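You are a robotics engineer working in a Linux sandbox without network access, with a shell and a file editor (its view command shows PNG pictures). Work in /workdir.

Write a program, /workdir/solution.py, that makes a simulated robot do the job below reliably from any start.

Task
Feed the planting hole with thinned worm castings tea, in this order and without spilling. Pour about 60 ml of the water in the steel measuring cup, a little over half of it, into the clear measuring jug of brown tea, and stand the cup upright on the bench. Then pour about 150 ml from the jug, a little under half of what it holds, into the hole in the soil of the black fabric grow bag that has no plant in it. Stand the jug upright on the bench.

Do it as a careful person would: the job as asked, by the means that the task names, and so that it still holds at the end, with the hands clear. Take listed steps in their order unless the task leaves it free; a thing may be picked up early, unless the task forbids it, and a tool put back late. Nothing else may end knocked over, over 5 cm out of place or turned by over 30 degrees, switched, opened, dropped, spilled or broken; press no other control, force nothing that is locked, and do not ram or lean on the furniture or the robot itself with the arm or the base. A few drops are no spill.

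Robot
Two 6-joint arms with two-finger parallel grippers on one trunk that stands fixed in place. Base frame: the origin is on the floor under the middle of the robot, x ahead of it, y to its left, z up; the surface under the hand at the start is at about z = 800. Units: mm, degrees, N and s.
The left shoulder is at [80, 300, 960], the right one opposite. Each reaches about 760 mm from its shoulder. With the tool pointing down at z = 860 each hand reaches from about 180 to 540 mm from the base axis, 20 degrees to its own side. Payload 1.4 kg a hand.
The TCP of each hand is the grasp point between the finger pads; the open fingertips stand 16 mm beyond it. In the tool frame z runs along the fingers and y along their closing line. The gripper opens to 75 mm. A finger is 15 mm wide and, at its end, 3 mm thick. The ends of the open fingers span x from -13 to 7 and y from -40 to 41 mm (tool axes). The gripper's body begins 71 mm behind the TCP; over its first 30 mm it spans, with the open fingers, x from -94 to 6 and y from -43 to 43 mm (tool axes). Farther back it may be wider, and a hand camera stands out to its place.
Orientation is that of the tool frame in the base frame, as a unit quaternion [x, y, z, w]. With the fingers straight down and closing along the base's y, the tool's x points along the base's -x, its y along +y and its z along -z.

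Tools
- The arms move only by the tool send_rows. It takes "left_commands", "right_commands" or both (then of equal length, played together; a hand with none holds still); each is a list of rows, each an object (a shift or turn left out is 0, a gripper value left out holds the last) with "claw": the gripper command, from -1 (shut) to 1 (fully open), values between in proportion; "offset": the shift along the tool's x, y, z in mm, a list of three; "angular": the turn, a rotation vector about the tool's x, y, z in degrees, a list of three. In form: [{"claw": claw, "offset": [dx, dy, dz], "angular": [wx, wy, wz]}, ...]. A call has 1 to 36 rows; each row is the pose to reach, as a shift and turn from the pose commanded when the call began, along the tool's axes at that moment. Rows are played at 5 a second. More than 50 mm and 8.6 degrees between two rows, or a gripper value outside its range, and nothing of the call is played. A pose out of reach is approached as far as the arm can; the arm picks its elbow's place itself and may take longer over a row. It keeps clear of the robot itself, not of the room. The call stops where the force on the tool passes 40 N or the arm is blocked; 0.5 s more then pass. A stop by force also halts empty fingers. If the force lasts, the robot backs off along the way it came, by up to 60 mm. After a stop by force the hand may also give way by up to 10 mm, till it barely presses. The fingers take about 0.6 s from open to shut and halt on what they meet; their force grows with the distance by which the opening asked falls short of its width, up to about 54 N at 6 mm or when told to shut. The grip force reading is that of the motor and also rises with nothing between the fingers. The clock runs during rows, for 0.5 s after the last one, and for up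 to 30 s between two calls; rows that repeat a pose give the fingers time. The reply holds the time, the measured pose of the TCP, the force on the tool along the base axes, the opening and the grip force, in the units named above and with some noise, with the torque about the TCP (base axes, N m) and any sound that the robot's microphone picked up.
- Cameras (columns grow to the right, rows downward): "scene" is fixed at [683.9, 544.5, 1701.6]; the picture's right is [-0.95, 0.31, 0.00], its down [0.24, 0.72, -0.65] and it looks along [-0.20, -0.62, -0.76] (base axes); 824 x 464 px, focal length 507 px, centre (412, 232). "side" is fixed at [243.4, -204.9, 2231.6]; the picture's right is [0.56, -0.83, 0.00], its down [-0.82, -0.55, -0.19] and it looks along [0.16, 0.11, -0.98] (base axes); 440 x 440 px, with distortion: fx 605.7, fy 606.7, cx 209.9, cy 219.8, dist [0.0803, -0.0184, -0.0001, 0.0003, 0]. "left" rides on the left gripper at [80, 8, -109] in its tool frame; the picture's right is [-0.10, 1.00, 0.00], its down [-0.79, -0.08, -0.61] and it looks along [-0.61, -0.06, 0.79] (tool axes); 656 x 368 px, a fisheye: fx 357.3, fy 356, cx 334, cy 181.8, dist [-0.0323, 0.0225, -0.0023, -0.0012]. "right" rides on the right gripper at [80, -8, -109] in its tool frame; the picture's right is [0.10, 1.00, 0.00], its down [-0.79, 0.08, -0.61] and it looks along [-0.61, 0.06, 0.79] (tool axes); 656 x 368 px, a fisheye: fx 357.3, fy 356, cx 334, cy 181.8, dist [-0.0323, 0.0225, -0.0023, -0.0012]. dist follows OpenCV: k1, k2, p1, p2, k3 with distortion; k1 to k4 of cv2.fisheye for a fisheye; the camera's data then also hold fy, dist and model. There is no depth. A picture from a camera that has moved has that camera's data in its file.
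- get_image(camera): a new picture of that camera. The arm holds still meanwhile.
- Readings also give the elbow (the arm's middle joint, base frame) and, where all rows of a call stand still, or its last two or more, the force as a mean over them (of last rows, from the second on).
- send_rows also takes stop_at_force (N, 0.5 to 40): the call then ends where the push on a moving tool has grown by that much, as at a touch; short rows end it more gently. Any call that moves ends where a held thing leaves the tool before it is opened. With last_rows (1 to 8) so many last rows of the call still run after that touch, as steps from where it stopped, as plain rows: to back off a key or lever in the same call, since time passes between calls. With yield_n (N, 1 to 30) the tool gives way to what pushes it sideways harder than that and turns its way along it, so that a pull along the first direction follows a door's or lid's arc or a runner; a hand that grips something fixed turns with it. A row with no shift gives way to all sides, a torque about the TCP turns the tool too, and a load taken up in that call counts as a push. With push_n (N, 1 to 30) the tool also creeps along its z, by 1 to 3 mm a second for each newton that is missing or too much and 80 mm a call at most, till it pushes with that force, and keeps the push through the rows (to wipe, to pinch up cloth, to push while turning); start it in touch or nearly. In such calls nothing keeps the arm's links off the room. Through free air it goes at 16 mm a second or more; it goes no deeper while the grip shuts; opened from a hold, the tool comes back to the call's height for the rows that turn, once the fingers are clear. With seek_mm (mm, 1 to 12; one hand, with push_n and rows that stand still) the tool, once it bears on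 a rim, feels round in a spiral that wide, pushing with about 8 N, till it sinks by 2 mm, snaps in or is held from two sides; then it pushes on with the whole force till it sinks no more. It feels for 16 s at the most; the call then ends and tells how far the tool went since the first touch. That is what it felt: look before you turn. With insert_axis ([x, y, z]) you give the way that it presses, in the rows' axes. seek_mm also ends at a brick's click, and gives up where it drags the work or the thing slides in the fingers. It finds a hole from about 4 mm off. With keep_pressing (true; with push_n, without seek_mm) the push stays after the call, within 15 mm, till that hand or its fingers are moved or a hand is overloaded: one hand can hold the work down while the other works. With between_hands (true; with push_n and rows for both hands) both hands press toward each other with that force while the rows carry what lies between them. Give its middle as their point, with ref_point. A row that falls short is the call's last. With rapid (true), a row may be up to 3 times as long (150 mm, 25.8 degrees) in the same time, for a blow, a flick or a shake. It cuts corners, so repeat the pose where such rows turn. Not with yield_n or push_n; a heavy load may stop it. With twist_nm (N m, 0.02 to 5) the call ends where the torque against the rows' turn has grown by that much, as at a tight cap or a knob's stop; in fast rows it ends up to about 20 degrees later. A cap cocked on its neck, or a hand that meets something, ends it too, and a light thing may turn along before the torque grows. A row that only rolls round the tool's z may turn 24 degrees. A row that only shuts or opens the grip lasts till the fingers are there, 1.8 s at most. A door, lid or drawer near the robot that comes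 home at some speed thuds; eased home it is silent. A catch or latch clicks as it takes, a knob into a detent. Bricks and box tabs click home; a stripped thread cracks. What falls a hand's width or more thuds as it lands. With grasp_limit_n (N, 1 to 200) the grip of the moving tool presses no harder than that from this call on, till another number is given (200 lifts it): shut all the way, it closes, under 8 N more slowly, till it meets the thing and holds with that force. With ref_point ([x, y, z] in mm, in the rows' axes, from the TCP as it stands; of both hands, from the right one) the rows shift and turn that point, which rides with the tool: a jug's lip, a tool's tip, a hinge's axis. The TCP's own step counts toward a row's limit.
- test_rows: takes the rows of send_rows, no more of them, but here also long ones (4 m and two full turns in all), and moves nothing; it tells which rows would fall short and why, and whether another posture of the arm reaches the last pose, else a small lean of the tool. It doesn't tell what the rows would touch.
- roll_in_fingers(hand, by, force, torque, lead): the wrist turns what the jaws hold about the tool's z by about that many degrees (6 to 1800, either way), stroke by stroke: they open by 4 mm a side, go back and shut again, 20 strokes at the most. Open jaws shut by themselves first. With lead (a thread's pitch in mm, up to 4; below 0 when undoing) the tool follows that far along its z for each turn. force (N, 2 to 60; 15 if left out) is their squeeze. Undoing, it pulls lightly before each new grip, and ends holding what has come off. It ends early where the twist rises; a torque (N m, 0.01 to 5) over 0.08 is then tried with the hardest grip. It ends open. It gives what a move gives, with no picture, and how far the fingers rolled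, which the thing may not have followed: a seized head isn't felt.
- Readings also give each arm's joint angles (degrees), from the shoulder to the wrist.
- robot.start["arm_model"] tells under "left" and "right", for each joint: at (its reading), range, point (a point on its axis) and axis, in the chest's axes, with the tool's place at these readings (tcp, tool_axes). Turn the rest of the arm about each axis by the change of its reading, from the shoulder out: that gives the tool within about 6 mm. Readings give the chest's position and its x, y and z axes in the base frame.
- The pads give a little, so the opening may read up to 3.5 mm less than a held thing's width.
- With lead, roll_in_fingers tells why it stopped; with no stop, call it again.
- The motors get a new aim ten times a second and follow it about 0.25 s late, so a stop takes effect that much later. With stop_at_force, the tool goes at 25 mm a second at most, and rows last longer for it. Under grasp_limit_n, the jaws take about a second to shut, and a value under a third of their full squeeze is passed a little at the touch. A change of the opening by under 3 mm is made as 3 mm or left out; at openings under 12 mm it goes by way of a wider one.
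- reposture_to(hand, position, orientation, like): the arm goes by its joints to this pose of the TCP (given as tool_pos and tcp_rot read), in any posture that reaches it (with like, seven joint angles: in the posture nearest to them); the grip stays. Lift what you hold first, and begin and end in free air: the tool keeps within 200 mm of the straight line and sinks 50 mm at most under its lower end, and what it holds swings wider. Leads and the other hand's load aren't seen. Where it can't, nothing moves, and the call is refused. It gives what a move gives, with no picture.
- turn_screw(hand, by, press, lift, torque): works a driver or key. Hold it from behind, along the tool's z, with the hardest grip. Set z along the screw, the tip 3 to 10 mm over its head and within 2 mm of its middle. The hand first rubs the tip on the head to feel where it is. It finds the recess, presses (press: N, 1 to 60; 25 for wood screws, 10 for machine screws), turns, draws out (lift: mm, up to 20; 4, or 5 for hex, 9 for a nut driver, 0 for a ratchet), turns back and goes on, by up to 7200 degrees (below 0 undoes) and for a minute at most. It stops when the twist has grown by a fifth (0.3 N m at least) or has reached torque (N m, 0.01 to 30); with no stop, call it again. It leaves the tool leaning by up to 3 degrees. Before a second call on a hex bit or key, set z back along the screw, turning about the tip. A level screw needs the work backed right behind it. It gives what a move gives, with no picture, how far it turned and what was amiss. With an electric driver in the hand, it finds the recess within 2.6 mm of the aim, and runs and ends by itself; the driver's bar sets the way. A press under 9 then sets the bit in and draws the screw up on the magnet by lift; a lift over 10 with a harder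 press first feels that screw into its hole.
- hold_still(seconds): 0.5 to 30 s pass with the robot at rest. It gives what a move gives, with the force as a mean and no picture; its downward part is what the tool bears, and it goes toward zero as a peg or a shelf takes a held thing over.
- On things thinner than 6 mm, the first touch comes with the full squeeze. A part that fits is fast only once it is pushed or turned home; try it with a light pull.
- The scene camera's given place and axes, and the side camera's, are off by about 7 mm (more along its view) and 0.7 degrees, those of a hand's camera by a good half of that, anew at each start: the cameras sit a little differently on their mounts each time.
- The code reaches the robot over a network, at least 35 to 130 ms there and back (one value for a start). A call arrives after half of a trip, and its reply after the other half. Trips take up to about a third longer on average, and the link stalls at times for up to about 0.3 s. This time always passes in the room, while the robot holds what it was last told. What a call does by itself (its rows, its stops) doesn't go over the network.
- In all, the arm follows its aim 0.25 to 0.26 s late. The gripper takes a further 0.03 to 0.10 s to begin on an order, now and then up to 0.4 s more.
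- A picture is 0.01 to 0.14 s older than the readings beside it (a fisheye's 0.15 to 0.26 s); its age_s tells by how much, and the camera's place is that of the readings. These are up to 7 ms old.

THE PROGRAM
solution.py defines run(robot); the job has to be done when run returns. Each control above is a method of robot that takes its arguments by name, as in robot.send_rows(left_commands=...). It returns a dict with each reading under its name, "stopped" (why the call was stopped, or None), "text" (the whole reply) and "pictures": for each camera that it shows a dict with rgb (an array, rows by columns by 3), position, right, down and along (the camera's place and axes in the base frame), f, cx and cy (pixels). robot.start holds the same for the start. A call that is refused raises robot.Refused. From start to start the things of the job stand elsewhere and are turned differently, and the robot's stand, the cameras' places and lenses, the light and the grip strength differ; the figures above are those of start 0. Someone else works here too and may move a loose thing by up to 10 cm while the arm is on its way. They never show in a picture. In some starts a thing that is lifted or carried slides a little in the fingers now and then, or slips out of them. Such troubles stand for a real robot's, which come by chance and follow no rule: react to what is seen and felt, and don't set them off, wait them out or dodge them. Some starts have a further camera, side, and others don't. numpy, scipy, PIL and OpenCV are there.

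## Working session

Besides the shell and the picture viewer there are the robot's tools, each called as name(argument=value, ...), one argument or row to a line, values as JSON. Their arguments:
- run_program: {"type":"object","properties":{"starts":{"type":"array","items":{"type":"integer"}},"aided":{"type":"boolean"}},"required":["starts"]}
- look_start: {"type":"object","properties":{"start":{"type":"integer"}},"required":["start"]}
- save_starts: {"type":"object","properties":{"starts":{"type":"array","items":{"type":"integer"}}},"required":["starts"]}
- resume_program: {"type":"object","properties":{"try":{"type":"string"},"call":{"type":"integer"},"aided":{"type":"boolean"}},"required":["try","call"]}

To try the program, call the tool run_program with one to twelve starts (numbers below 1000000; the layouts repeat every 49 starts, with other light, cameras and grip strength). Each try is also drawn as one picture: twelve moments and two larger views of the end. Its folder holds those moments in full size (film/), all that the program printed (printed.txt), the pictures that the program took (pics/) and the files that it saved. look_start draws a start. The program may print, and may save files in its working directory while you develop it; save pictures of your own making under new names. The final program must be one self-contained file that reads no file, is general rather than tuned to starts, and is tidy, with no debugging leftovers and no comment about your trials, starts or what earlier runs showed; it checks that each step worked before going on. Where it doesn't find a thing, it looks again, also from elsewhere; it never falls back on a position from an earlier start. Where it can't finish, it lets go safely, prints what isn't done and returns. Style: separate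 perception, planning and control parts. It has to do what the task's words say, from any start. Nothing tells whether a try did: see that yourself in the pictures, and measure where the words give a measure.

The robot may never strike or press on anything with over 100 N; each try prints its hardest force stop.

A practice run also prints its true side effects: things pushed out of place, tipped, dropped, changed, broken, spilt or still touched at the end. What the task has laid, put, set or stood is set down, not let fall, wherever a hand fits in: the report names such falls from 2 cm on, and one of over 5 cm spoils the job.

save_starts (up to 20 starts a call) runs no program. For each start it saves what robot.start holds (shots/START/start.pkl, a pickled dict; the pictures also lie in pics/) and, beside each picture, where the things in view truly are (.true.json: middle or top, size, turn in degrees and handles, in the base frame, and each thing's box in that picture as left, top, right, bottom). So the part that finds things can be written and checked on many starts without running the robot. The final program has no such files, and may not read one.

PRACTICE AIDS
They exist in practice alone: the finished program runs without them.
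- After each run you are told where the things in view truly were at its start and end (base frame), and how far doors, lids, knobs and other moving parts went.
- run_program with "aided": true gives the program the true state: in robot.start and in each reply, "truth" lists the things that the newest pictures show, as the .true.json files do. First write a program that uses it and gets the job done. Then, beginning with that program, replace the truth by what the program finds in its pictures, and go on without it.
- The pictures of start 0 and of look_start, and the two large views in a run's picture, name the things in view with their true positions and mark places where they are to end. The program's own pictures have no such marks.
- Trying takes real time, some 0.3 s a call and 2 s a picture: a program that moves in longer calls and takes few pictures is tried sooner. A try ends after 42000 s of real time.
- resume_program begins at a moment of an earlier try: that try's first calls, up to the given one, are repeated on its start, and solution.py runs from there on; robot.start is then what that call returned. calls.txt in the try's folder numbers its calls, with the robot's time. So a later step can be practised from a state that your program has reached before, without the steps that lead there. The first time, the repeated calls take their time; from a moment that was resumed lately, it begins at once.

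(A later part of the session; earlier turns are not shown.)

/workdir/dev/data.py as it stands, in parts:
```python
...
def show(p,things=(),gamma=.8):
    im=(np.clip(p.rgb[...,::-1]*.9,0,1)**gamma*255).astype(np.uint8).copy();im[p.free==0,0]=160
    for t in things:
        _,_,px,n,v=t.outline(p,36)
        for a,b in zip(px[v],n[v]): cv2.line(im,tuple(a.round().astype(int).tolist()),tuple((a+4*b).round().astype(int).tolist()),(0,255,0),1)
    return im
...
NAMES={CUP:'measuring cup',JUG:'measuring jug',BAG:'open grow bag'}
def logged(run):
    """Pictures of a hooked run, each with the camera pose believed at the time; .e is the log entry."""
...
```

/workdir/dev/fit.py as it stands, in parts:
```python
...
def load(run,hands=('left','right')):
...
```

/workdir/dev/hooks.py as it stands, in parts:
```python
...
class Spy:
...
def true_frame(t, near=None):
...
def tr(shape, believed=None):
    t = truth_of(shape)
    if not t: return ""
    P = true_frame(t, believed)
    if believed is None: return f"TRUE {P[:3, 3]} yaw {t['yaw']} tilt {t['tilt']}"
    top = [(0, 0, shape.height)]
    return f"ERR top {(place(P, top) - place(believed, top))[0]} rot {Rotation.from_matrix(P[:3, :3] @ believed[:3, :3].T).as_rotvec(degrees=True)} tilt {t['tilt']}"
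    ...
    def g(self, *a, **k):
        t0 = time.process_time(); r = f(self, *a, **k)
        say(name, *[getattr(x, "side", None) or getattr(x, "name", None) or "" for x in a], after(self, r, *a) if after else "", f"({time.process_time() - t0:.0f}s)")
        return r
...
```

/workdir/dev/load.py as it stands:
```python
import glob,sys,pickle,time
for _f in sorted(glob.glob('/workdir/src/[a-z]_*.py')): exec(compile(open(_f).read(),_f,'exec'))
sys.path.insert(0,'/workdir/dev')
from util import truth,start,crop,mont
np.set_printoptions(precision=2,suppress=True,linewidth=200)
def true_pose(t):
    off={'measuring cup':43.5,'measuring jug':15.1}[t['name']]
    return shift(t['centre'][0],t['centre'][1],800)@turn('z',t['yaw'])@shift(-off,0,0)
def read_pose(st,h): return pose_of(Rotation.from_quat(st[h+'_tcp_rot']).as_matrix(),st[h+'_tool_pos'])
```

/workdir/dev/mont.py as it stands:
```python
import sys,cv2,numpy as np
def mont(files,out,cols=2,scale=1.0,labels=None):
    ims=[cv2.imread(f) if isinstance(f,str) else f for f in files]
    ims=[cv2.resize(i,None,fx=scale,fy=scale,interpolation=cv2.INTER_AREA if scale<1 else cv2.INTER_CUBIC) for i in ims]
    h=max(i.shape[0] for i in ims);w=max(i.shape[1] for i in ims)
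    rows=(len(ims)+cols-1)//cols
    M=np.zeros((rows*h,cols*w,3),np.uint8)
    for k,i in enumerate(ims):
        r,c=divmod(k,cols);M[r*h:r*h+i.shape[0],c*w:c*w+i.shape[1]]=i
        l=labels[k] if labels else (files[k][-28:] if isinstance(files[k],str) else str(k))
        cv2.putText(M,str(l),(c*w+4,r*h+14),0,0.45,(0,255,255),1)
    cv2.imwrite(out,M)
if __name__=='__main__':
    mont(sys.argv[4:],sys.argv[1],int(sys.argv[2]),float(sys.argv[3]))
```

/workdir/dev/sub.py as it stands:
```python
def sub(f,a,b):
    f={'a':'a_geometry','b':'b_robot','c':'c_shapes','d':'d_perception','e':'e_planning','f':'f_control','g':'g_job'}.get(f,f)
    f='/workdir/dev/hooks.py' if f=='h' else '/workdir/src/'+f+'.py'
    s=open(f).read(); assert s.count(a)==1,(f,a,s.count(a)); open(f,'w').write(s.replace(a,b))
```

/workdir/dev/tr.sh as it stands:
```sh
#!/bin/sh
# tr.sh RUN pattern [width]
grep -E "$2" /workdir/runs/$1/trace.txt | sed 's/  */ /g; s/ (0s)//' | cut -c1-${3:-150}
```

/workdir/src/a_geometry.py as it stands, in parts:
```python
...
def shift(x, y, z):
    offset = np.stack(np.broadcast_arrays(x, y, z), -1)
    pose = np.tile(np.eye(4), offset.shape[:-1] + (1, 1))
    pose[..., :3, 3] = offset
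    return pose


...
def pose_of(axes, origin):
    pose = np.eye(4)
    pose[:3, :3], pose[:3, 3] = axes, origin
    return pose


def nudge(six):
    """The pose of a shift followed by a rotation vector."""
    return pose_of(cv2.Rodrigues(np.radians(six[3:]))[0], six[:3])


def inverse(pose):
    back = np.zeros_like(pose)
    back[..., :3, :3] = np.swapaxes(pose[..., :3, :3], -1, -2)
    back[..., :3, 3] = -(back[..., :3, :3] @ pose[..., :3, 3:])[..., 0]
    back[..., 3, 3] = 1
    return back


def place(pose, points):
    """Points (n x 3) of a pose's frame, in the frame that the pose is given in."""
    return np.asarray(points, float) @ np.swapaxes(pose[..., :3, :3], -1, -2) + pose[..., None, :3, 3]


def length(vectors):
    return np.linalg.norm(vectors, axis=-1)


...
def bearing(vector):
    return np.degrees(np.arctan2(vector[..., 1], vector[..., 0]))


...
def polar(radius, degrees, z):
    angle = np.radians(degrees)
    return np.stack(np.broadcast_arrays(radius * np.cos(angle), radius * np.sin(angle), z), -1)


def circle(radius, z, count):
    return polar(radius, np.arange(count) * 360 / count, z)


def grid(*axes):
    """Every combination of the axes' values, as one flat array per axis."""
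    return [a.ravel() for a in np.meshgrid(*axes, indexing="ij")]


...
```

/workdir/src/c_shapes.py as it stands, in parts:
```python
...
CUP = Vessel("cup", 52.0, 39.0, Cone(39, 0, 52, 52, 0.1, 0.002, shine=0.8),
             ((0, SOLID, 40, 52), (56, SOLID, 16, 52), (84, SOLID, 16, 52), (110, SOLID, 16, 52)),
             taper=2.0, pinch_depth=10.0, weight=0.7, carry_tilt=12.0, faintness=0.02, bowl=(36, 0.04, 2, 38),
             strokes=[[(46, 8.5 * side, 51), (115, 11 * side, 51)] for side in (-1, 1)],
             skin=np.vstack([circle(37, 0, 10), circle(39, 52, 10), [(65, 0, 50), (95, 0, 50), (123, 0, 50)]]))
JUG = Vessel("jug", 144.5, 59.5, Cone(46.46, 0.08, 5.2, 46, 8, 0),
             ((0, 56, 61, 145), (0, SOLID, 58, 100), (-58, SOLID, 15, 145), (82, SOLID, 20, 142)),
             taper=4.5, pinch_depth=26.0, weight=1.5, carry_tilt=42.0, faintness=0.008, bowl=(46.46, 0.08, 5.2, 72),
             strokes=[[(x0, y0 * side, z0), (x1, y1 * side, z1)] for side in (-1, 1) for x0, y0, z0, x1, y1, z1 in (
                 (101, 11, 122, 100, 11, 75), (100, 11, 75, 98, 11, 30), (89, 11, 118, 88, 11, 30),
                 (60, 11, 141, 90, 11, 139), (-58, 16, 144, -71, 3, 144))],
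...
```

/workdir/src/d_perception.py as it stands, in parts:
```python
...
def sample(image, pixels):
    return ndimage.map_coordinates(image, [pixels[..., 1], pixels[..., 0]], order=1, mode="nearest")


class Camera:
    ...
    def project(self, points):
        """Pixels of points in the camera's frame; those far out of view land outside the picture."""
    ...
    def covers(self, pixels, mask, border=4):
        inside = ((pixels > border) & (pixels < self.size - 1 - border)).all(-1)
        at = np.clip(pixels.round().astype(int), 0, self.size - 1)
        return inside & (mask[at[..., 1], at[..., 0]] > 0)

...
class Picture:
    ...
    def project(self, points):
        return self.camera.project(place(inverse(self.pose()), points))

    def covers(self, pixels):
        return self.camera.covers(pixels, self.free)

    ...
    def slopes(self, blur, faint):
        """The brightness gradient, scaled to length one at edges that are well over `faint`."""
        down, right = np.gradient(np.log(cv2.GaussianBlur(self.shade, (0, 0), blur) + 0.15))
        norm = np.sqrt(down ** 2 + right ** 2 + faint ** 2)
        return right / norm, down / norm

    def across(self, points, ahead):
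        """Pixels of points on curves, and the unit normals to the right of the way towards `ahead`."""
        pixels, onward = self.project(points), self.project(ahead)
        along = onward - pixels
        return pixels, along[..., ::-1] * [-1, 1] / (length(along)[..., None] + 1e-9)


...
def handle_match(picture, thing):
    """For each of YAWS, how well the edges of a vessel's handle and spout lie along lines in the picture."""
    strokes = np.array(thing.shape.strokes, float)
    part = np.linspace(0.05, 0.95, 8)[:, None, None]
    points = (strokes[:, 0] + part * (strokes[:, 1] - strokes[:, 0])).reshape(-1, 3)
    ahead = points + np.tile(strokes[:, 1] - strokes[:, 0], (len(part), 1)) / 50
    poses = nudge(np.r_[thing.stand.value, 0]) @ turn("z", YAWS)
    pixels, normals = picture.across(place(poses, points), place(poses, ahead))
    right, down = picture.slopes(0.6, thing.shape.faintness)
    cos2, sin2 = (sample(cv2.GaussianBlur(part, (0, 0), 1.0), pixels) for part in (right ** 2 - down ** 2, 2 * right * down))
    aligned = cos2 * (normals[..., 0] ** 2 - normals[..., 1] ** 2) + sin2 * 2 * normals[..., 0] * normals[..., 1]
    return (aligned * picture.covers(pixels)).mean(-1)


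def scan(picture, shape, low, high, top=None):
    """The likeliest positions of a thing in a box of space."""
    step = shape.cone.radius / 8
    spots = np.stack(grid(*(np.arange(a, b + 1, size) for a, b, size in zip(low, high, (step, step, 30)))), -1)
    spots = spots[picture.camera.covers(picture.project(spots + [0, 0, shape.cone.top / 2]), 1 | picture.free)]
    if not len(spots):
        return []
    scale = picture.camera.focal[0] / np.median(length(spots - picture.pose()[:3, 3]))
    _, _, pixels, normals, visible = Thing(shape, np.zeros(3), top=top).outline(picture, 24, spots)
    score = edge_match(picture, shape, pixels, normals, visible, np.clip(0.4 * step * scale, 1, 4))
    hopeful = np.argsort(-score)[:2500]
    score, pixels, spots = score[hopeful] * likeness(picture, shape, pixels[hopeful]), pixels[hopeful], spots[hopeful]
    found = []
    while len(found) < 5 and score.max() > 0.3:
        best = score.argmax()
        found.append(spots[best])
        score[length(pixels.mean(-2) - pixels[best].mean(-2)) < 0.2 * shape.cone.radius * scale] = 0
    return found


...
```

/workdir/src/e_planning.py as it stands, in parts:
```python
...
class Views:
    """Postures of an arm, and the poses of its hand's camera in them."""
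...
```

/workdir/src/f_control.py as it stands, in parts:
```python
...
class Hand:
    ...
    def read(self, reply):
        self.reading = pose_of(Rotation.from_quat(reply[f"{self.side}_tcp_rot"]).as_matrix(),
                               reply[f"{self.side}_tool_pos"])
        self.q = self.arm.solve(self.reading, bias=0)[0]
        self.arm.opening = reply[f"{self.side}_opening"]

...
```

```bash
cd /workdir; echo 0; dev/tr.sh 015_start0 "pic|NO PATH|take|set_down" 120 | awk '$1>320' | head -12; echo 3; dev/tr.sh 015_start3 "pic.*cup|NO PATH" 120| sed -n '1,24p'; echo 8;  dev/tr.sh 015_start8 "pic|NO PATH|take|set_down" 120 | awk '$1>300' | head -14;  for s in 6 7 9; do echo $s; dev/tr.sh 015_start$s "gauge|pour|jug [0-9]" | awk '$1>330' | head -9; done
```

```text
0
 328.2 set_down right [ 507.6 -120. ] yaw -100
 338.2 pic 36 left jug [ 501.2 -122.6] yaw -100 top 52.0 n1 strain 60 TRUE [ 494.8 -127.5 799.7] yaw -105.0 tilt 0
 338.2 pic 36 left cup [ 489.3 -392.2] yaw 82 top 52.0 n4 strain 61 TRUE [ 474.9 -401.2 800.3] yaw 82.0 tilt 0
 345.5 pic 37 left jug [ 503.5 -121.1] yaw -100 top 52.1 n2 strain 62 TRUE [ 494.8 -127.5 799.7] yaw -105.0 tilt 0
 345.5 pic 37 left cup [ 489.5 -392.2] yaw 82 top 52.0 n5 strain 62 TRUE [ 474.9 -401.2 800.3] yaw 82.0 tilt 0
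 363.2 pic 38 right jug MISS
 363.2 pic 39 left jug MISS
 363.2 pic 40 scene jug MISS
 363.2 pic 41 side jug MISS
 372.2 pic 42 left jug [ 503.2 -120.5] yaw -100 top 52.2 n3 strain 64 TRUE [ 494.8 -127.5 799.7] yaw -105.0 tilt 0
 372.2 pic 42 left cup [ 489.6 -391.7] yaw 82 top 52.0 n6 strain 64 TRUE [ 474.9 -401.2 800.3] yaw 82.0 tilt 0
 388.7 pic 43 right jug MISS
3
 27.8 pic 5 right cup NEW [ 400. -114.] yaw 0 top 52.0 n1 strain 10 TRUE [ 410.7 -117.5 800.2] yaw 159.0 tilt 0
 33.3 pic 6 right cup [ 396.9 -118.8] yaw 160 top 52.0 n2 strain 14 TRUE [ 410.7 -117.5 800.2] yaw 159.0 tilt 0
 38.2 pic 7 right cup [ 398.3 -117.9] yaw 160 top 52.0 n3 strain 14 TRUE [ 410.7 -117.5 800.2] yaw 159.0 tilt 0
 52.5 pic 8 right cup [ 398.8 -117.4] yaw 160 top 52.0 n4 strain 16 TRUE [ 410.7 -117.5 800.2] yaw 159.0 tilt 0
 57.8 pic 9 right cup [ 397.7 -117.6] yaw 160 top 52.0 n5 strain 16 TRUE [ 410.7 -117.5 800.2] yaw 159.0 tilt 0
 72.2 pic 10 right cup [ 397.4 -117.6] yaw 160 top 52.0 n6 strain 18 TRUE [ 410.7 -117.5 800.2] yaw 159.0 tilt 0
 77.0 pic 11 right cup [ 397. -118.] yaw 160 top 52.0 n7 strain 18 TRUE [ 410.7 -117.5 800.2] yaw 159.0 tilt 0
 88.8 pic 12 left cup [ 397.9 -118.9] yaw 160 top 52.0 n8 strain 20 TRUE [ 410.7 -117.5 800.2] yaw 159.0 tilt 0
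 102.3 pic 13 left cup [ 397.7 -118.7] yaw 160 top 52.0 n9 strain 21 TRUE [ 410.7 -117.5 800.2] yaw 159.0 tilt 0
 107.7 pic 14 left cup [ 397.2 -119.6] yaw 160 top 52.0 n10 strain 28 TRUE [ 410.7 -117.5 800.2] yaw 159.0 tilt 0
 115.4 pic 15 left cup [ 397.3 -120.1] yaw 160 top 52.0 n11 strain 29 TRUE [ 410.7 -117.5 800.2] yaw 159.0 tilt 0
 121.3 pic 16 left cup MISS
 148.5 pic 17 right cup MISS
 148.5 pic 18 left cup MISS
 164.1 pic 19 right cup [ 396.9 -121.2] yaw 160 top 52.0 n12 strain 32 TRUE [ 410.7 -117.5 800.2] yaw 159.0 tilt 0
 191.8 pic 20 right cup MISS
 191.8 pic 21 left cup MISS
 207.5 pic 22 right cup [ 398. -120.6] yaw 160 top 52.0 n13 strain 34 TRUE [ 410.7 -117.5 800.2] yaw 159.0 tilt 0
 233.9 pic 23 right cup MISS
 233.9 pic 24 left cup MISS
 257.2 pic 25 right cup [ 398.3 -120.4] yaw 160 top 52.0 n14 strain 34 TRUE [ 410.7 -117.5 800.2] yaw 159.0 tilt 0
 287.3 pic 26 right cup MISS
 287.3 pic 27 left cup MISS
 304.4 pic 28 right cup [ 398.3 -120.5] yaw 160 top 52.0 n15 strain 36 TRUE [ 410.7 -117.5 800.2] yaw 159.0 tilt 0
8
 303.8 pic 33 right cup [367.8 -84.5] yaw -100 top 52.0 n2 strain 44 TRUE [367.7 -74.7 800.2] yaw -113.0 tilt 0
 303.8 pic 33 right jug [535.4 -96.2] yaw -94 top 52.4 n18 strain 45 TRUE [536.9 -89.2 799.7] yaw -97.0 tilt 0
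 308.5 pic 34 right jug [535.2 -96.2] yaw -94 top 52.0 n19 strain 44 TRUE [536.9 -89.2 799.7] yaw -97.0 tilt 0
 308.5 pic 34 right cup [368.5 -84.3] yaw -100 top 52.0 n3 strain 47 TRUE [367.7 -74.7 800.2] yaw -113.0 tilt 0
 324.2 pic 35 right jug MISS
 324.2 pic 36 left jug MISS
 324.2 pic 37 scene jug MISS
 324.2 pic 38 side jug MISS
 334.2 pic 39 left jug [535.7 -96.8] yaw -96 top 51.9 n20 strain 48 TRUE [536.9 -89.2 799.7] yaw -97.0 tilt 0
 334.2 pic 39 left cup [369.3 -84.6] yaw -100 top 52.0 n4 strain 49 TRUE [367.7 -74.7 800.2] yaw -113.0 tilt 0
 351.4 pic 40 right jug MISS
 351.4 pic 41 left jug MISS
 351.4 pic 42 scene jug MISS
 351.4 pic 43 side jug MISS
6
 363.1 orient jug 24 -90.0 margin 3.77
 432.0 orient jug 2 -100.0 margin 2.92
 479.7 gauge pic 54 merit 0.00 319.1 ml [ 502.1 -128.7 863.9 0. 0. ]
 482.4 gauge pic 55 merit 0.00 319.1 ml [ 502.1 -128.7 863.9 0. 0. ]
 485.1 gauge pic 56 merit 0.00 319.1 ml [ 502.1 -128.7 863.9 0. 0. ]
 print(f"poured {self.feed(stand):.0f} ml of tea into the hole")
7
 360.9 orient jug 2 -80.0 margin 2.86
 407.2 gauge pic 44 merit 0.00 326.8 ml [510.9 -94. 858.9 0. -0. ]
 410.0 gauge pic 45 merit 0.00 335.6 ml [ 501.2 -100.1 863.9 0. -0. ]
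 412.8 gauge pic 46 merit 0.61 332.7 ml [ 507.1 -104.6 862. 0. -0. ]
 412.8 jug 356.4 332.7 [ 547.3 195.5 1065. ] 135 pic 47 open 6.5 ERR top [ 9.4 -2.3 -2.3] rot [ 2.4 -0. -9.8] tilt 2
 439.8 pouring 62.0 63.4 62.6 pic 48 open 6.3 ERR top [ 9.2 -1.6 0.5] rot [ 8.1 -4.9 -0.9] tilt 61
 458.5 gauge pic 49 merit 0.61 211.9 ml [ 506.5 -106.9 871.4 0. -0. ]
 458.5 poured 120.8 3.9 pic 50 open 6.3 ERR top [ 7.6 -1.7 -1.9] rot [ 2.2 -1.2 -9.3] tilt 2
 487.6 pouring 64.1 65.9 64.6 pic 51 open 6.3 ERR top [ 9.8 -0.5 0.3] rot [ 8.1 -5.2 -1.1] tilt 63
9
 353.9 orient jug 2 -100.0 margin 3.48
 398.1 gauge pic 45 merit 0.00 320.9 ml [542.6 -63.7 858.5 0. 0. ]
 400.8 gauge pic 46 merit 0.00 320.9 ml [542.6 -63.7 858.5 0. 0. ]
 403.5 gauge pic 47 merit 0.00 320.9 ml [542.6 -63.7 858.5 0. 0. ]
 print(f"poured {self.feed(stand):.0f} ml of tea into the hole")
```

```bash
cd /workdir; cat > dev/pick.py <<'E'
import sys,pickle,cv2
sys.path.insert(0,'/workdir/dev')
from mont import mont
# pick.py cols scale RUN:i,j ...
ims=[];lab=[]
for a in sys.argv[3:]:
    r,sel=a.split(':');L=pickle.load(open(f'/workdir/runs/{r}/log.pkl','rb'))
    for i in map(int,sel.split(',')):
        im=cv2.cvtColor(L[i]['pic']['rgb'],cv2.COLOR_RGB2BGR)
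        if im.shape[0]!=368: k=368/im.shape[0];im=cv2.resize(im,None,fx=k,fy=k,interpolation=cv2.INTER_AREA)
        ims.append(im);lab.append(f"s{r.split('start')[1]} #{i} {L[i]['cam']}")
mont(ims,'/tmp/m.png',int(sys.argv[1]),float(sys.argv[2]),lab)
E
python3 dev/pick.py 3 0.7 015_start3:17,18 015_start8:35,36 015_start6:54 015_start9:45 015_start7:44,46,49,52 015_start0:38,39
```

```text
(no output)
```

View /tmp/m.png

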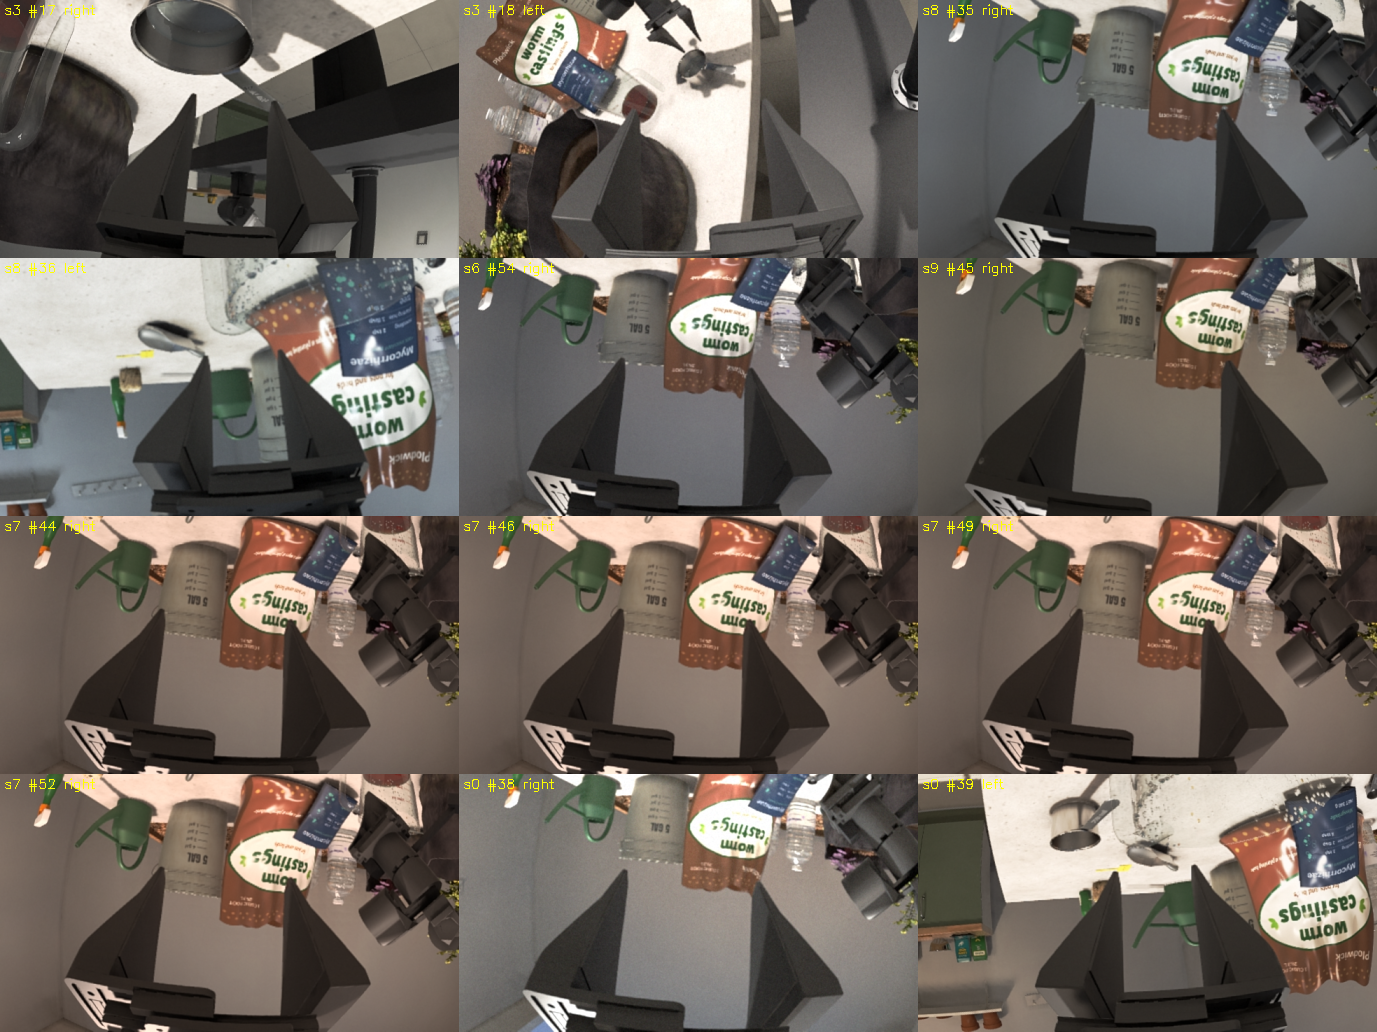

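```bash
cd /workdir; for s in 1 8; do dev/tr.sh 015_start$s "open [0-9]" 150; done;  python3 - <<'E'
import pickle
for s in (1,8,2,7,0):
    L=pickle.load(open(f'/workdir/runs/015_start{s}/log.pkl','rb'));print(s,[(i,e['held'][0]) for i,e in enumerate(L) if 'held' in e])
E
```

```text
 178.8 lifted pic 19 open 5.3 ERR top [5.5 9.8 3.8] rot [-0.8 0.5 7.1] tilt 1
 209.4 pouring 43.9 43.8 43.9 pic 22 open 4.5 ERR top [ 8.6 13.5 2.7] rot [-2.8 -2.2 4.5] tilt 43
 215.9 added 31.2 3.4 pic 24 open 4.5 ERR top [ 7.9 15. 4.3] rot [-1.2 0.8 6. ] tilt 11
 231.8 pouring 53.6 53.5 53.4 pic 25 open 3.9 ERR top [11.4 16. -1. ] rot [-2.7 -2.5 2.6] tilt 53
 239.3 added 55.3 5.0 pic 27 open 3.9 ERR top [ 9. 14.9 -2.4] rot [-1.7 -1.8 5.3] tilt 12
 254.7 over stand pic 28 open 3.9 ERR top [ 2.3 10. -3.9] rot [ 0.2 -1.8 6.1] tilt 2
 335.9 lifted pic 33 open 7.6 ERR top [ 5.4 16. 0.6] rot [-0.2 -1.3 -1.8] tilt 2
 343.0 over stand pic 34 open 7.6 ERR top [7.8 9.6 2. ] rot [ 2.3 1.5 -1.7] tilt 3
 424.2 lifted pic 38 open 5.3 ERR top [ 8.4 11.3 -4.6] rot [-1.2 -1.2 3. ] tilt 2
 427.0 jug 351.6 340.2 [ 496.8 220.6 1065. ] 240 pic 40 open 5.3 ERR top [ 8.6 11.6 -4.8] rot [-1.4 -1.2 3.4] tilt 2
 452.1 pouring 62.2 62.3 61.9 pic 41 open 5.0 ERR top [-5. 14.9 5.6] rot [-2.1 -2. 0.4] tilt 61
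 474.3 poured 87.4 4.6 pic 43 open 4.5 ERR top [13.7 8.6 -6.6] rot [0.5 1.9 7.5] tilt 3
 504.9 pouring 65.1 65.6 65.3 pic 44 open 4.5 ERR top [-5.3 16.8 5.5] rot [-4.2 -4.7 0.5] tilt 65
 527.4 poured 152.1 4.7 pic 46 open 3.9 ERR top [14.3 7.5 -7.9] rot [ 1.1 1.8 10.1] tilt 3
 532.3 over stand pic 47 open 3.9 ERR top [ 8.7 12.4 -6.8] rot [-3.2 -2.1 10. ] tilt 4
 170.3 lifted pic 19 open 6.8 ERR top [1.3 6.1 0. ] rot [-0.7 1.8 0. ] tilt 3
 201.2 pouring 43.9 43.8 43.7 pic 22 open 5.7 ERR top [-2.1 6.9 -1.8] rot [ 5.4 -6.6 2.9] tilt 46
 207.8 added 42.9 -0.4 pic 24 open 5.7 ERR top [-3.4 9.1 -1.6] rot [ 5.4 -7.2 -1.9] tilt 16
 225.0 pouring 49.9 50.1 50.1 pic 25 open 5.4 ERR top [-1.3 6.1 -2.3] rot [ 6.5 -6.4 4.8] tilt 52
 232.4 added 54.1 2.2 pic 27 open 5.4 ERR top [-3.9 9.1 -2.2] rot [ 7.1 -7.7 -1.9] tilt 17
 248.8 pouring 52.4 52.2 52.2 pic 28 open 5.1 ERR top [-1.2 6.6 -2.6] rot [10.4 -8.4 6.8] tilt 54
 256.4 added 57.5 3.0 pic 30 open 5.1 ERR top [-2.8 9. -1.8] rot [11.2 -8.5 -3.6] tilt 18
 272.5 over stand pic 31 open 5.1 ERR top [-1.3 6.9 -1.6] rot [ 8.8 -9.2 -6.3] tilt 13
1 [(19, 'c'), (22, 'c'), (24, 'c'), (25, 'c'), (27, 'c'), (28, 'c'), (33, 'j'), (34, 'j'), (38, 'j'), (40, 'j'), (41, 'j'), (43, 'j'), (44, 'j'), (46, 'j'), (47, 'j')]
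8 [(19, 'c'), (22, 'c'), (24, 'c'), (25, 'c'), (27, 'c'), (28, 'c'), (30, 'c'), (31, 'c')]
2 [(18, 'c'), (21, 'c'), (23, 'c'), (24, 'c'), (26, 'c'), (27, 'c'), (34, 'j'), (35, 'j'), (39, 'j'), (41, 'j'), (42, 'j'), (44, 'j'), (45, 'j'), (47, 'j'), (48, 'j')]
7 [(19, 'c'), (22, 'c'), (24, 'c'), (25, 'c'), (27, 'c'), (28, 'c'), (30, 'c'), (31, 'c'), (36, 'j'), (37, 'j'), (43, 'j'), (47, 'j'), (48, 'j'), (50, 'j'), (51, 'j'), (53, 'j'), (54, 'j')]
0 [(18, 'c'), (21, 'c'), (23, 'c'), (24, 'c'), (26, 'c'), (27, 'c'), (34, 'j'), (35, 'j')]
```

```bash
cd /workdir; python3 dev/pick.py 3 0.7 015_start8:19,22,31 015_start1:19,25,28 015_start2:18 015_start7:19 015_start0:18 015_start1:33,38,47 015_start2:39,44 015_start7:47
```

```text
(no output)
```

View /tmp/m.png

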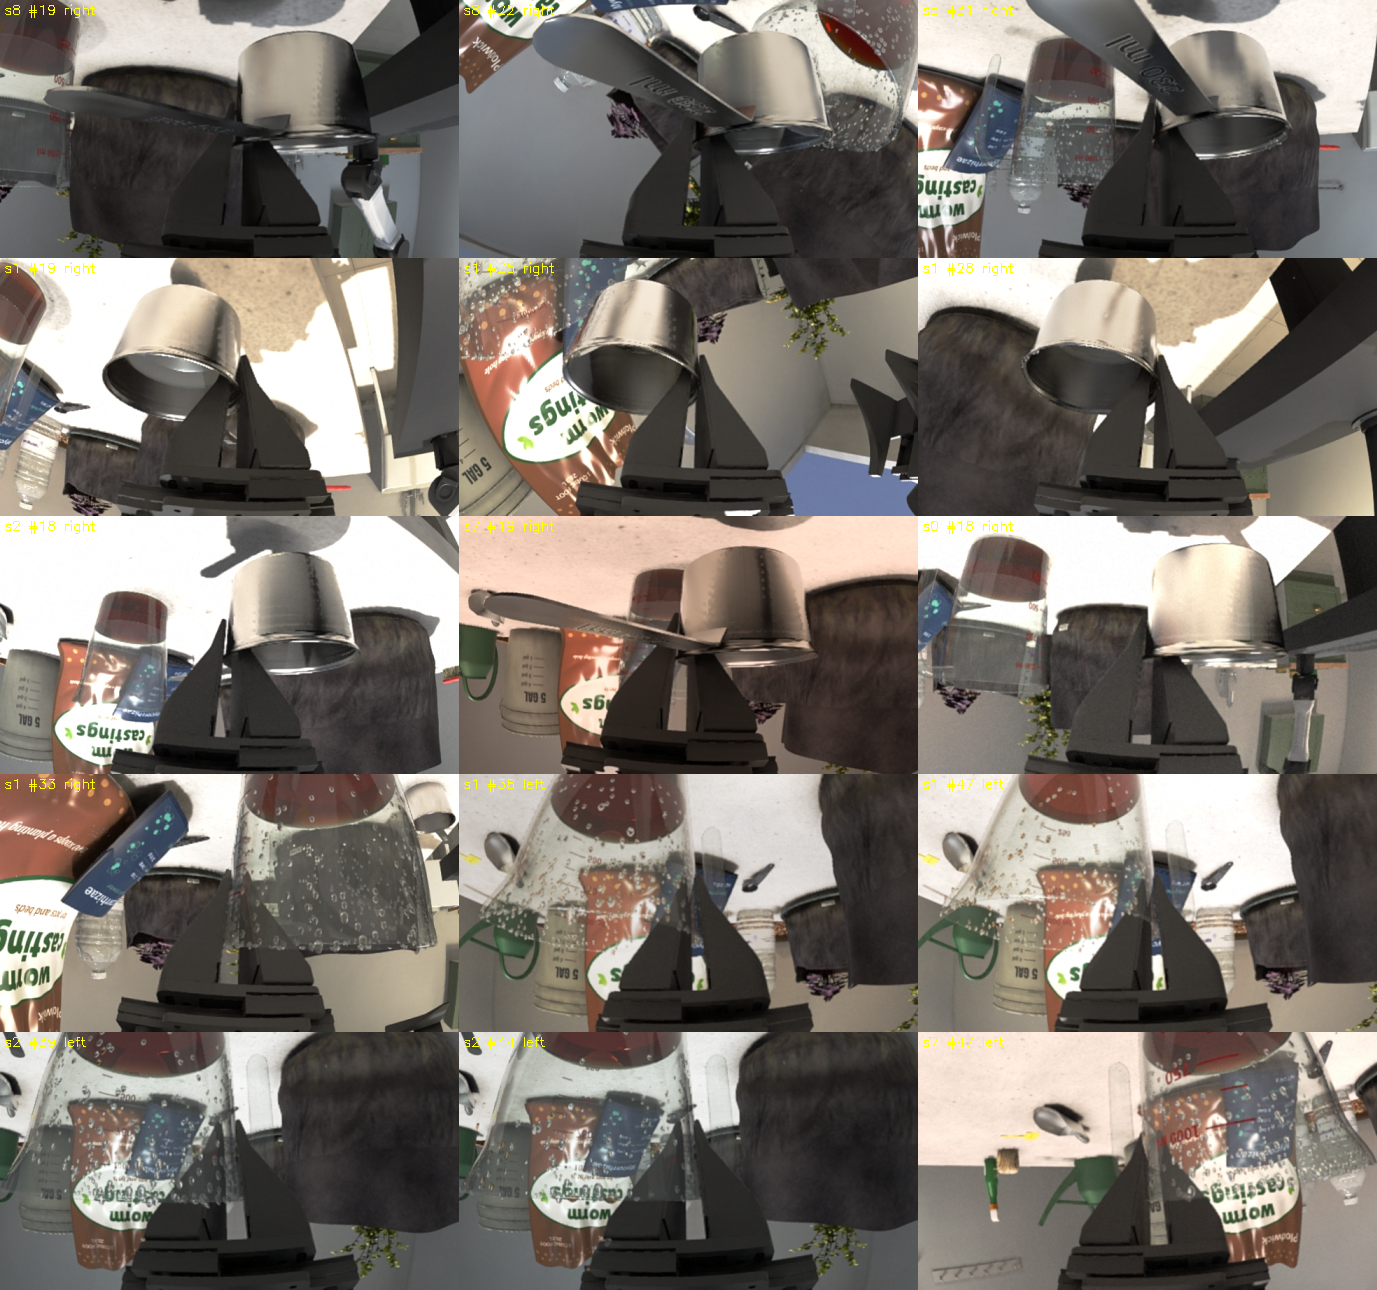

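```bash
cd /workdir
python3 - <<'E'
exec(open('/workdir/dev/sub.py').read())
sub('a','''    return pose_of(cv2.Rodrigues(np.radians(six[3:]))[0], six[:3])
''','''    if np.ndim(six) == 1:
        return pose_of(cv2.Rodrigues(np.radians(six[3:]))[0], six[:3])
    poses = shift(*six[:, :3].T)
    poses[:, :3, :3] = Rotation.from_rotvec(six[:, 3:], degrees=True).as_matrix()
    return poses
''')
sub('d','''

YAWS = ''','''
    def alignment(self, points, ahead, blur, faint):
        """How well (up to 1) lines in the picture run through points towards `ahead`, and which points show."""
        pixels, normals = self.across(points, ahead)
        right, down = self.slopes(0.6, faint)
        cos2, sin2 = (sample(cv2.GaussianBlur(part, (0, 0), blur), pixels)
                      for part in (right ** 2 - down ** 2, 2 * right * down))
        visible = self.covers(pixels)
        x, y = np.moveaxis(normals, -1, 0)
        return (cos2 * (x ** 2 - y ** 2) + sin2 * 2 * x * y) * visible, visible


YAWS = ''')
s=open('/workdir/src/d_perception.py').read()
a=s.index('    pixels, normals = picture.across(place(poses, points)');b=s.index('def scan(')
s=s[:a]+'''    return picture.alignment(place(poses, points), place(poses, ahead), 1.0, thing.shape.faintness)[0].mean(-1)


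def close_fit(picture, shape, pose, pivot, spread):
    """Fit the rim, foot and sides of a vessel near the camera, moving `pose` along and about the axes of `pivot`
    by about `spread`. Gives how well (up to 1) they follow lines in the picture, and the pose."""
    eye = place(inverse(pose), picture.pose()[None, :3, 3])[0]
    foot = shape.rim - 1 - shape.height * np.tan(np.radians(shape.taper))
    near = np.degrees(np.arccos(min(shape.rim / length(eye[:2]), 1)))
    around, front = np.arange(0, 360, 10), bearing(eye) + np.linspace(-near, near, 16)
    sides, z = grid(bearing(eye) + np.array([-near, near]), np.linspace(0.15, 0.8, 10) * shape.height)
    points, ahead = (np.vstack([polar(shape.rim, around + step, shape.height - 1), polar(foot, front + step, 0),
                                polar(foot + (z + step) * np.tan(np.radians(shape.taper)), sides, z + step)])
                     for step in (0, 1))
    rng, best = np.random.default_rng(0), np.zeros((1, 6))
    for part, blur in ((1, 4), (0.4, 3), (0.25, 2), (0.15, 1.5), (0.08, 1), (0.04, 1)):
        moves = best[rng.integers(len(best), size=2500)] + part * rng.normal(size=(2500, 6))
        poses = pivot @ nudge(moves * spread) @ inverse(pivot) @ pose
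        aligned, visible = picture.alignment(place(poses, points), place(poses, ahead), blur, shape.faintness)
        match = aligned.sum(-1) / np.maximum(visible.sum(-1), np.median(visible.sum(-1)).clip(20))
        order = np.argsort(0.006 * (moves ** 2).sum(-1) - match)[:40]
        best = moves[order]
    return match[order[0]], poses[order[0]]


'''+s[b:]
open('/workdir/src/d_perception.py','w').write(s)
E
cat > dev/t_held.py <<'E'
exec(open('/workdir/dev/data.py').read())
which=sys.argv[1];ims=[]
for run in sys.argv[2:]:
    P=logged('/workdir/runs/'+run);first=None
    for p in P:
        if p.e.get('held')!=which: continue
        sh=CUP if which=='cup' else JUG;g=p.e['grip']
        tool=p.pose()@inverse(p.camera.given)
        if first is None or not np.allclose(first[0],g): first=(g,None)
        pose=tool@inverse(g);t=time.time()
        m,f=close_fit(p,sh,pose,tool,(6,4,6,3,7,3))
        T=true_frame(p.e['truth'][NAMES[sh]],f)
        if first[1] is None: first=(g,inverse(f)@tool)
        rel=inverse(f)@tool;d=first[1]@inverse(rel)
        print(run[4:],p.index,'m %.2f'%m,'tcp',(rel[:3,3]-g[:3,3]).round(0),'since first dz %.1f ang %.1f'%(rel[2,3]-first[1][2,3],np.degrees(np.arccos(min(1,d[2,2])))),'axis err: fit %.1f, grip %.1f'%tuple(np.degrees(np.arccos(np.clip(X[:3,2]@T[:3,2],-1,1))) for X in (f,pose)),'open',p.e['opening'][p.camera.name])
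        im=show(p);foot=sh.rim-1-sh.height*np.tan(np.radians(sh.taper))
        for X,c in ((pose,(0,0,255)),(f,(0,255,0))):
            for a in p.project(place(X,np.vstack([circle(sh.rim,sh.height-1,48),circle(foot,0,32)]))): cv2.circle(im,tuple(a.round().astype(int).tolist()),2,c,-1)
        ims.append(im[:300,60:600])
mont(ims[::max(1,len(ims)//16)][:16],'/tmp/m.png',4,.62)
E
OMP_NUM_THREADS=1 python3 dev/t_held.py cup 015_start{8,1,2,7,0,9} | awk 'NR<15 || NR%2'
```

```text
start8 19 m 0.72 tcp [ 2.  4. -5.] since first dz 0.0 ang 0.0 axis err: fit 1.8, grip 2.6 open 6.8
start8 22 m 0.65 tcp [ 6.  1. -1.] since first dz 4.8 ang 2.9 axis err: fit 2.4, grip 8.0 open 5.7
start8 24 m 0.69 tcp [ 8.  1. -1.] since first dz 4.3 ang 3.5 axis err: fit 1.8, grip 8.3 open 5.7
start8 25 m 0.68 tcp [ 9. -0. -0.] since first dz 4.9 ang 5.0 axis err: fit 1.9, grip 9.4 open 5.4
start8 27 m 0.69 tcp [ 7.  1. -1.] since first dz 4.6 ang 5.8 axis err: fit 1.5, grip 9.6 open 5.4
start8 28 m 0.64 tcp [8. 1. 2.] since first dz 7.2 ang 8.7 axis err: fit 2.3, grip 13.5 open 5.1
start8 30 m 0.60 tcp [10.  0.  4.] since first dz 9.6 ang 10.3 axis err: fit 0.2, grip 12.9 open 5.1
start8 31 m 0.61 tcp [9. 0. 2.] since first dz 7.8 ang 8.7 axis err: fit 1.8, grip 12.5 open 5.1
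start1 19 m 0.80 tcp [-4. -2. -2.] since first dz 0.0 ang 0.0 axis err: fit 3.6, grip 0.9 open 5.3
start1 22 m 0.72 tcp [-11.   1.   2.] since first dz 4.2 ang 2.7 axis err: fit 1.9, grip 1.5 open 4.5
start1 24 m 0.73 tcp [-11.   2.   2.] since first dz 3.9 ang 3.0 axis err: fit 1.7, grip 2.0 open 4.5
start1 25 m 0.71 tcp [-11.   2.   9.] since first dz 10.7 ang 1.4 axis err: fit 2.3, grip 0.9 open 3.9
start1 27 m 0.73 tcp [-10.   2.  11.] since first dz 12.6 ang 3.6 axis err: fit 1.1, grip 3.3 open 3.9
start1 28 m 0.66 tcp [-10.   2.   8.] since first dz 9.9 ang 2.8 axis err: fit 0.4, grip 1.4 open 3.9
start2 18 m 0.69 tcp [-6. -7.  0.] since first dz 0.0 ang 0.0 axis err: fit 1.2, grip 1.3 open 5.1
start2 23 m 0.56 tcp [-11.  -9.   1.] since first dz 1.0 ang 1.0 axis err: fit 0.8, grip 1.7 open 5.0
start2 26 m 0.52 tcp [-6. -6. -2.] since first dz -2.5 ang 1.1 axis err: fit 2.0, grip 1.8 open 4.9
start7 19 m 0.69 tcp [ 0. -6. -2.] since first dz 0.0 ang 0.0 axis err: fit 2.7, grip 3.1 open 7.2
start7 24 m 0.74 tcp [ 9. -9.  5.] since first dz 6.4 ang 3.6 axis err: fit 6.1, grip 4.1 open 7.0
start7 27 m 0.72 tcp [ 12. -10.   6.] since first dz 7.6 ang 4.1 axis err: fit 7.3, grip 4.7 open 6.8
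start7 30 m 0.71 tcp [11. -9.  5.] since first dz 6.7 ang 3.3 axis err: fit 7.5, grip 5.6 open 6.8
start0 18 m 0.62 tcp [-4.  2. -0.] since first dz 0.0 ang 0.0 axis err: fit 2.9, grip 2.3 open 6.4
start0 23 m 0.67 tcp [-6.  1.  2.] since first dz 1.6 ang 0.4 axis err: fit 4.8, grip 3.0 open 6.2
start0 26 m 0.65 tcp [-6.  4.  1.] since first dz 0.6 ang 1.0 axis err: fit 4.7, grip 2.9 open 6.1
start9 21 m 0.70 tcp [ 5. -4.  9.] since first dz 0.0 ang 0.0 axis err: fit 7.6, grip 2.4 open 6.1
start9 26 m 0.67 tcp [-1. -1.  7.] since first dz -1.6 ang 2.4 axis err: fit 8.4, grip 2.2 open 5.9
start9 29 m 0.66 tcp [-3. -0. 10.] since first dz 1.7 ang 1.6 axis err: fit 8.4, grip 3.8 open 5.9
```

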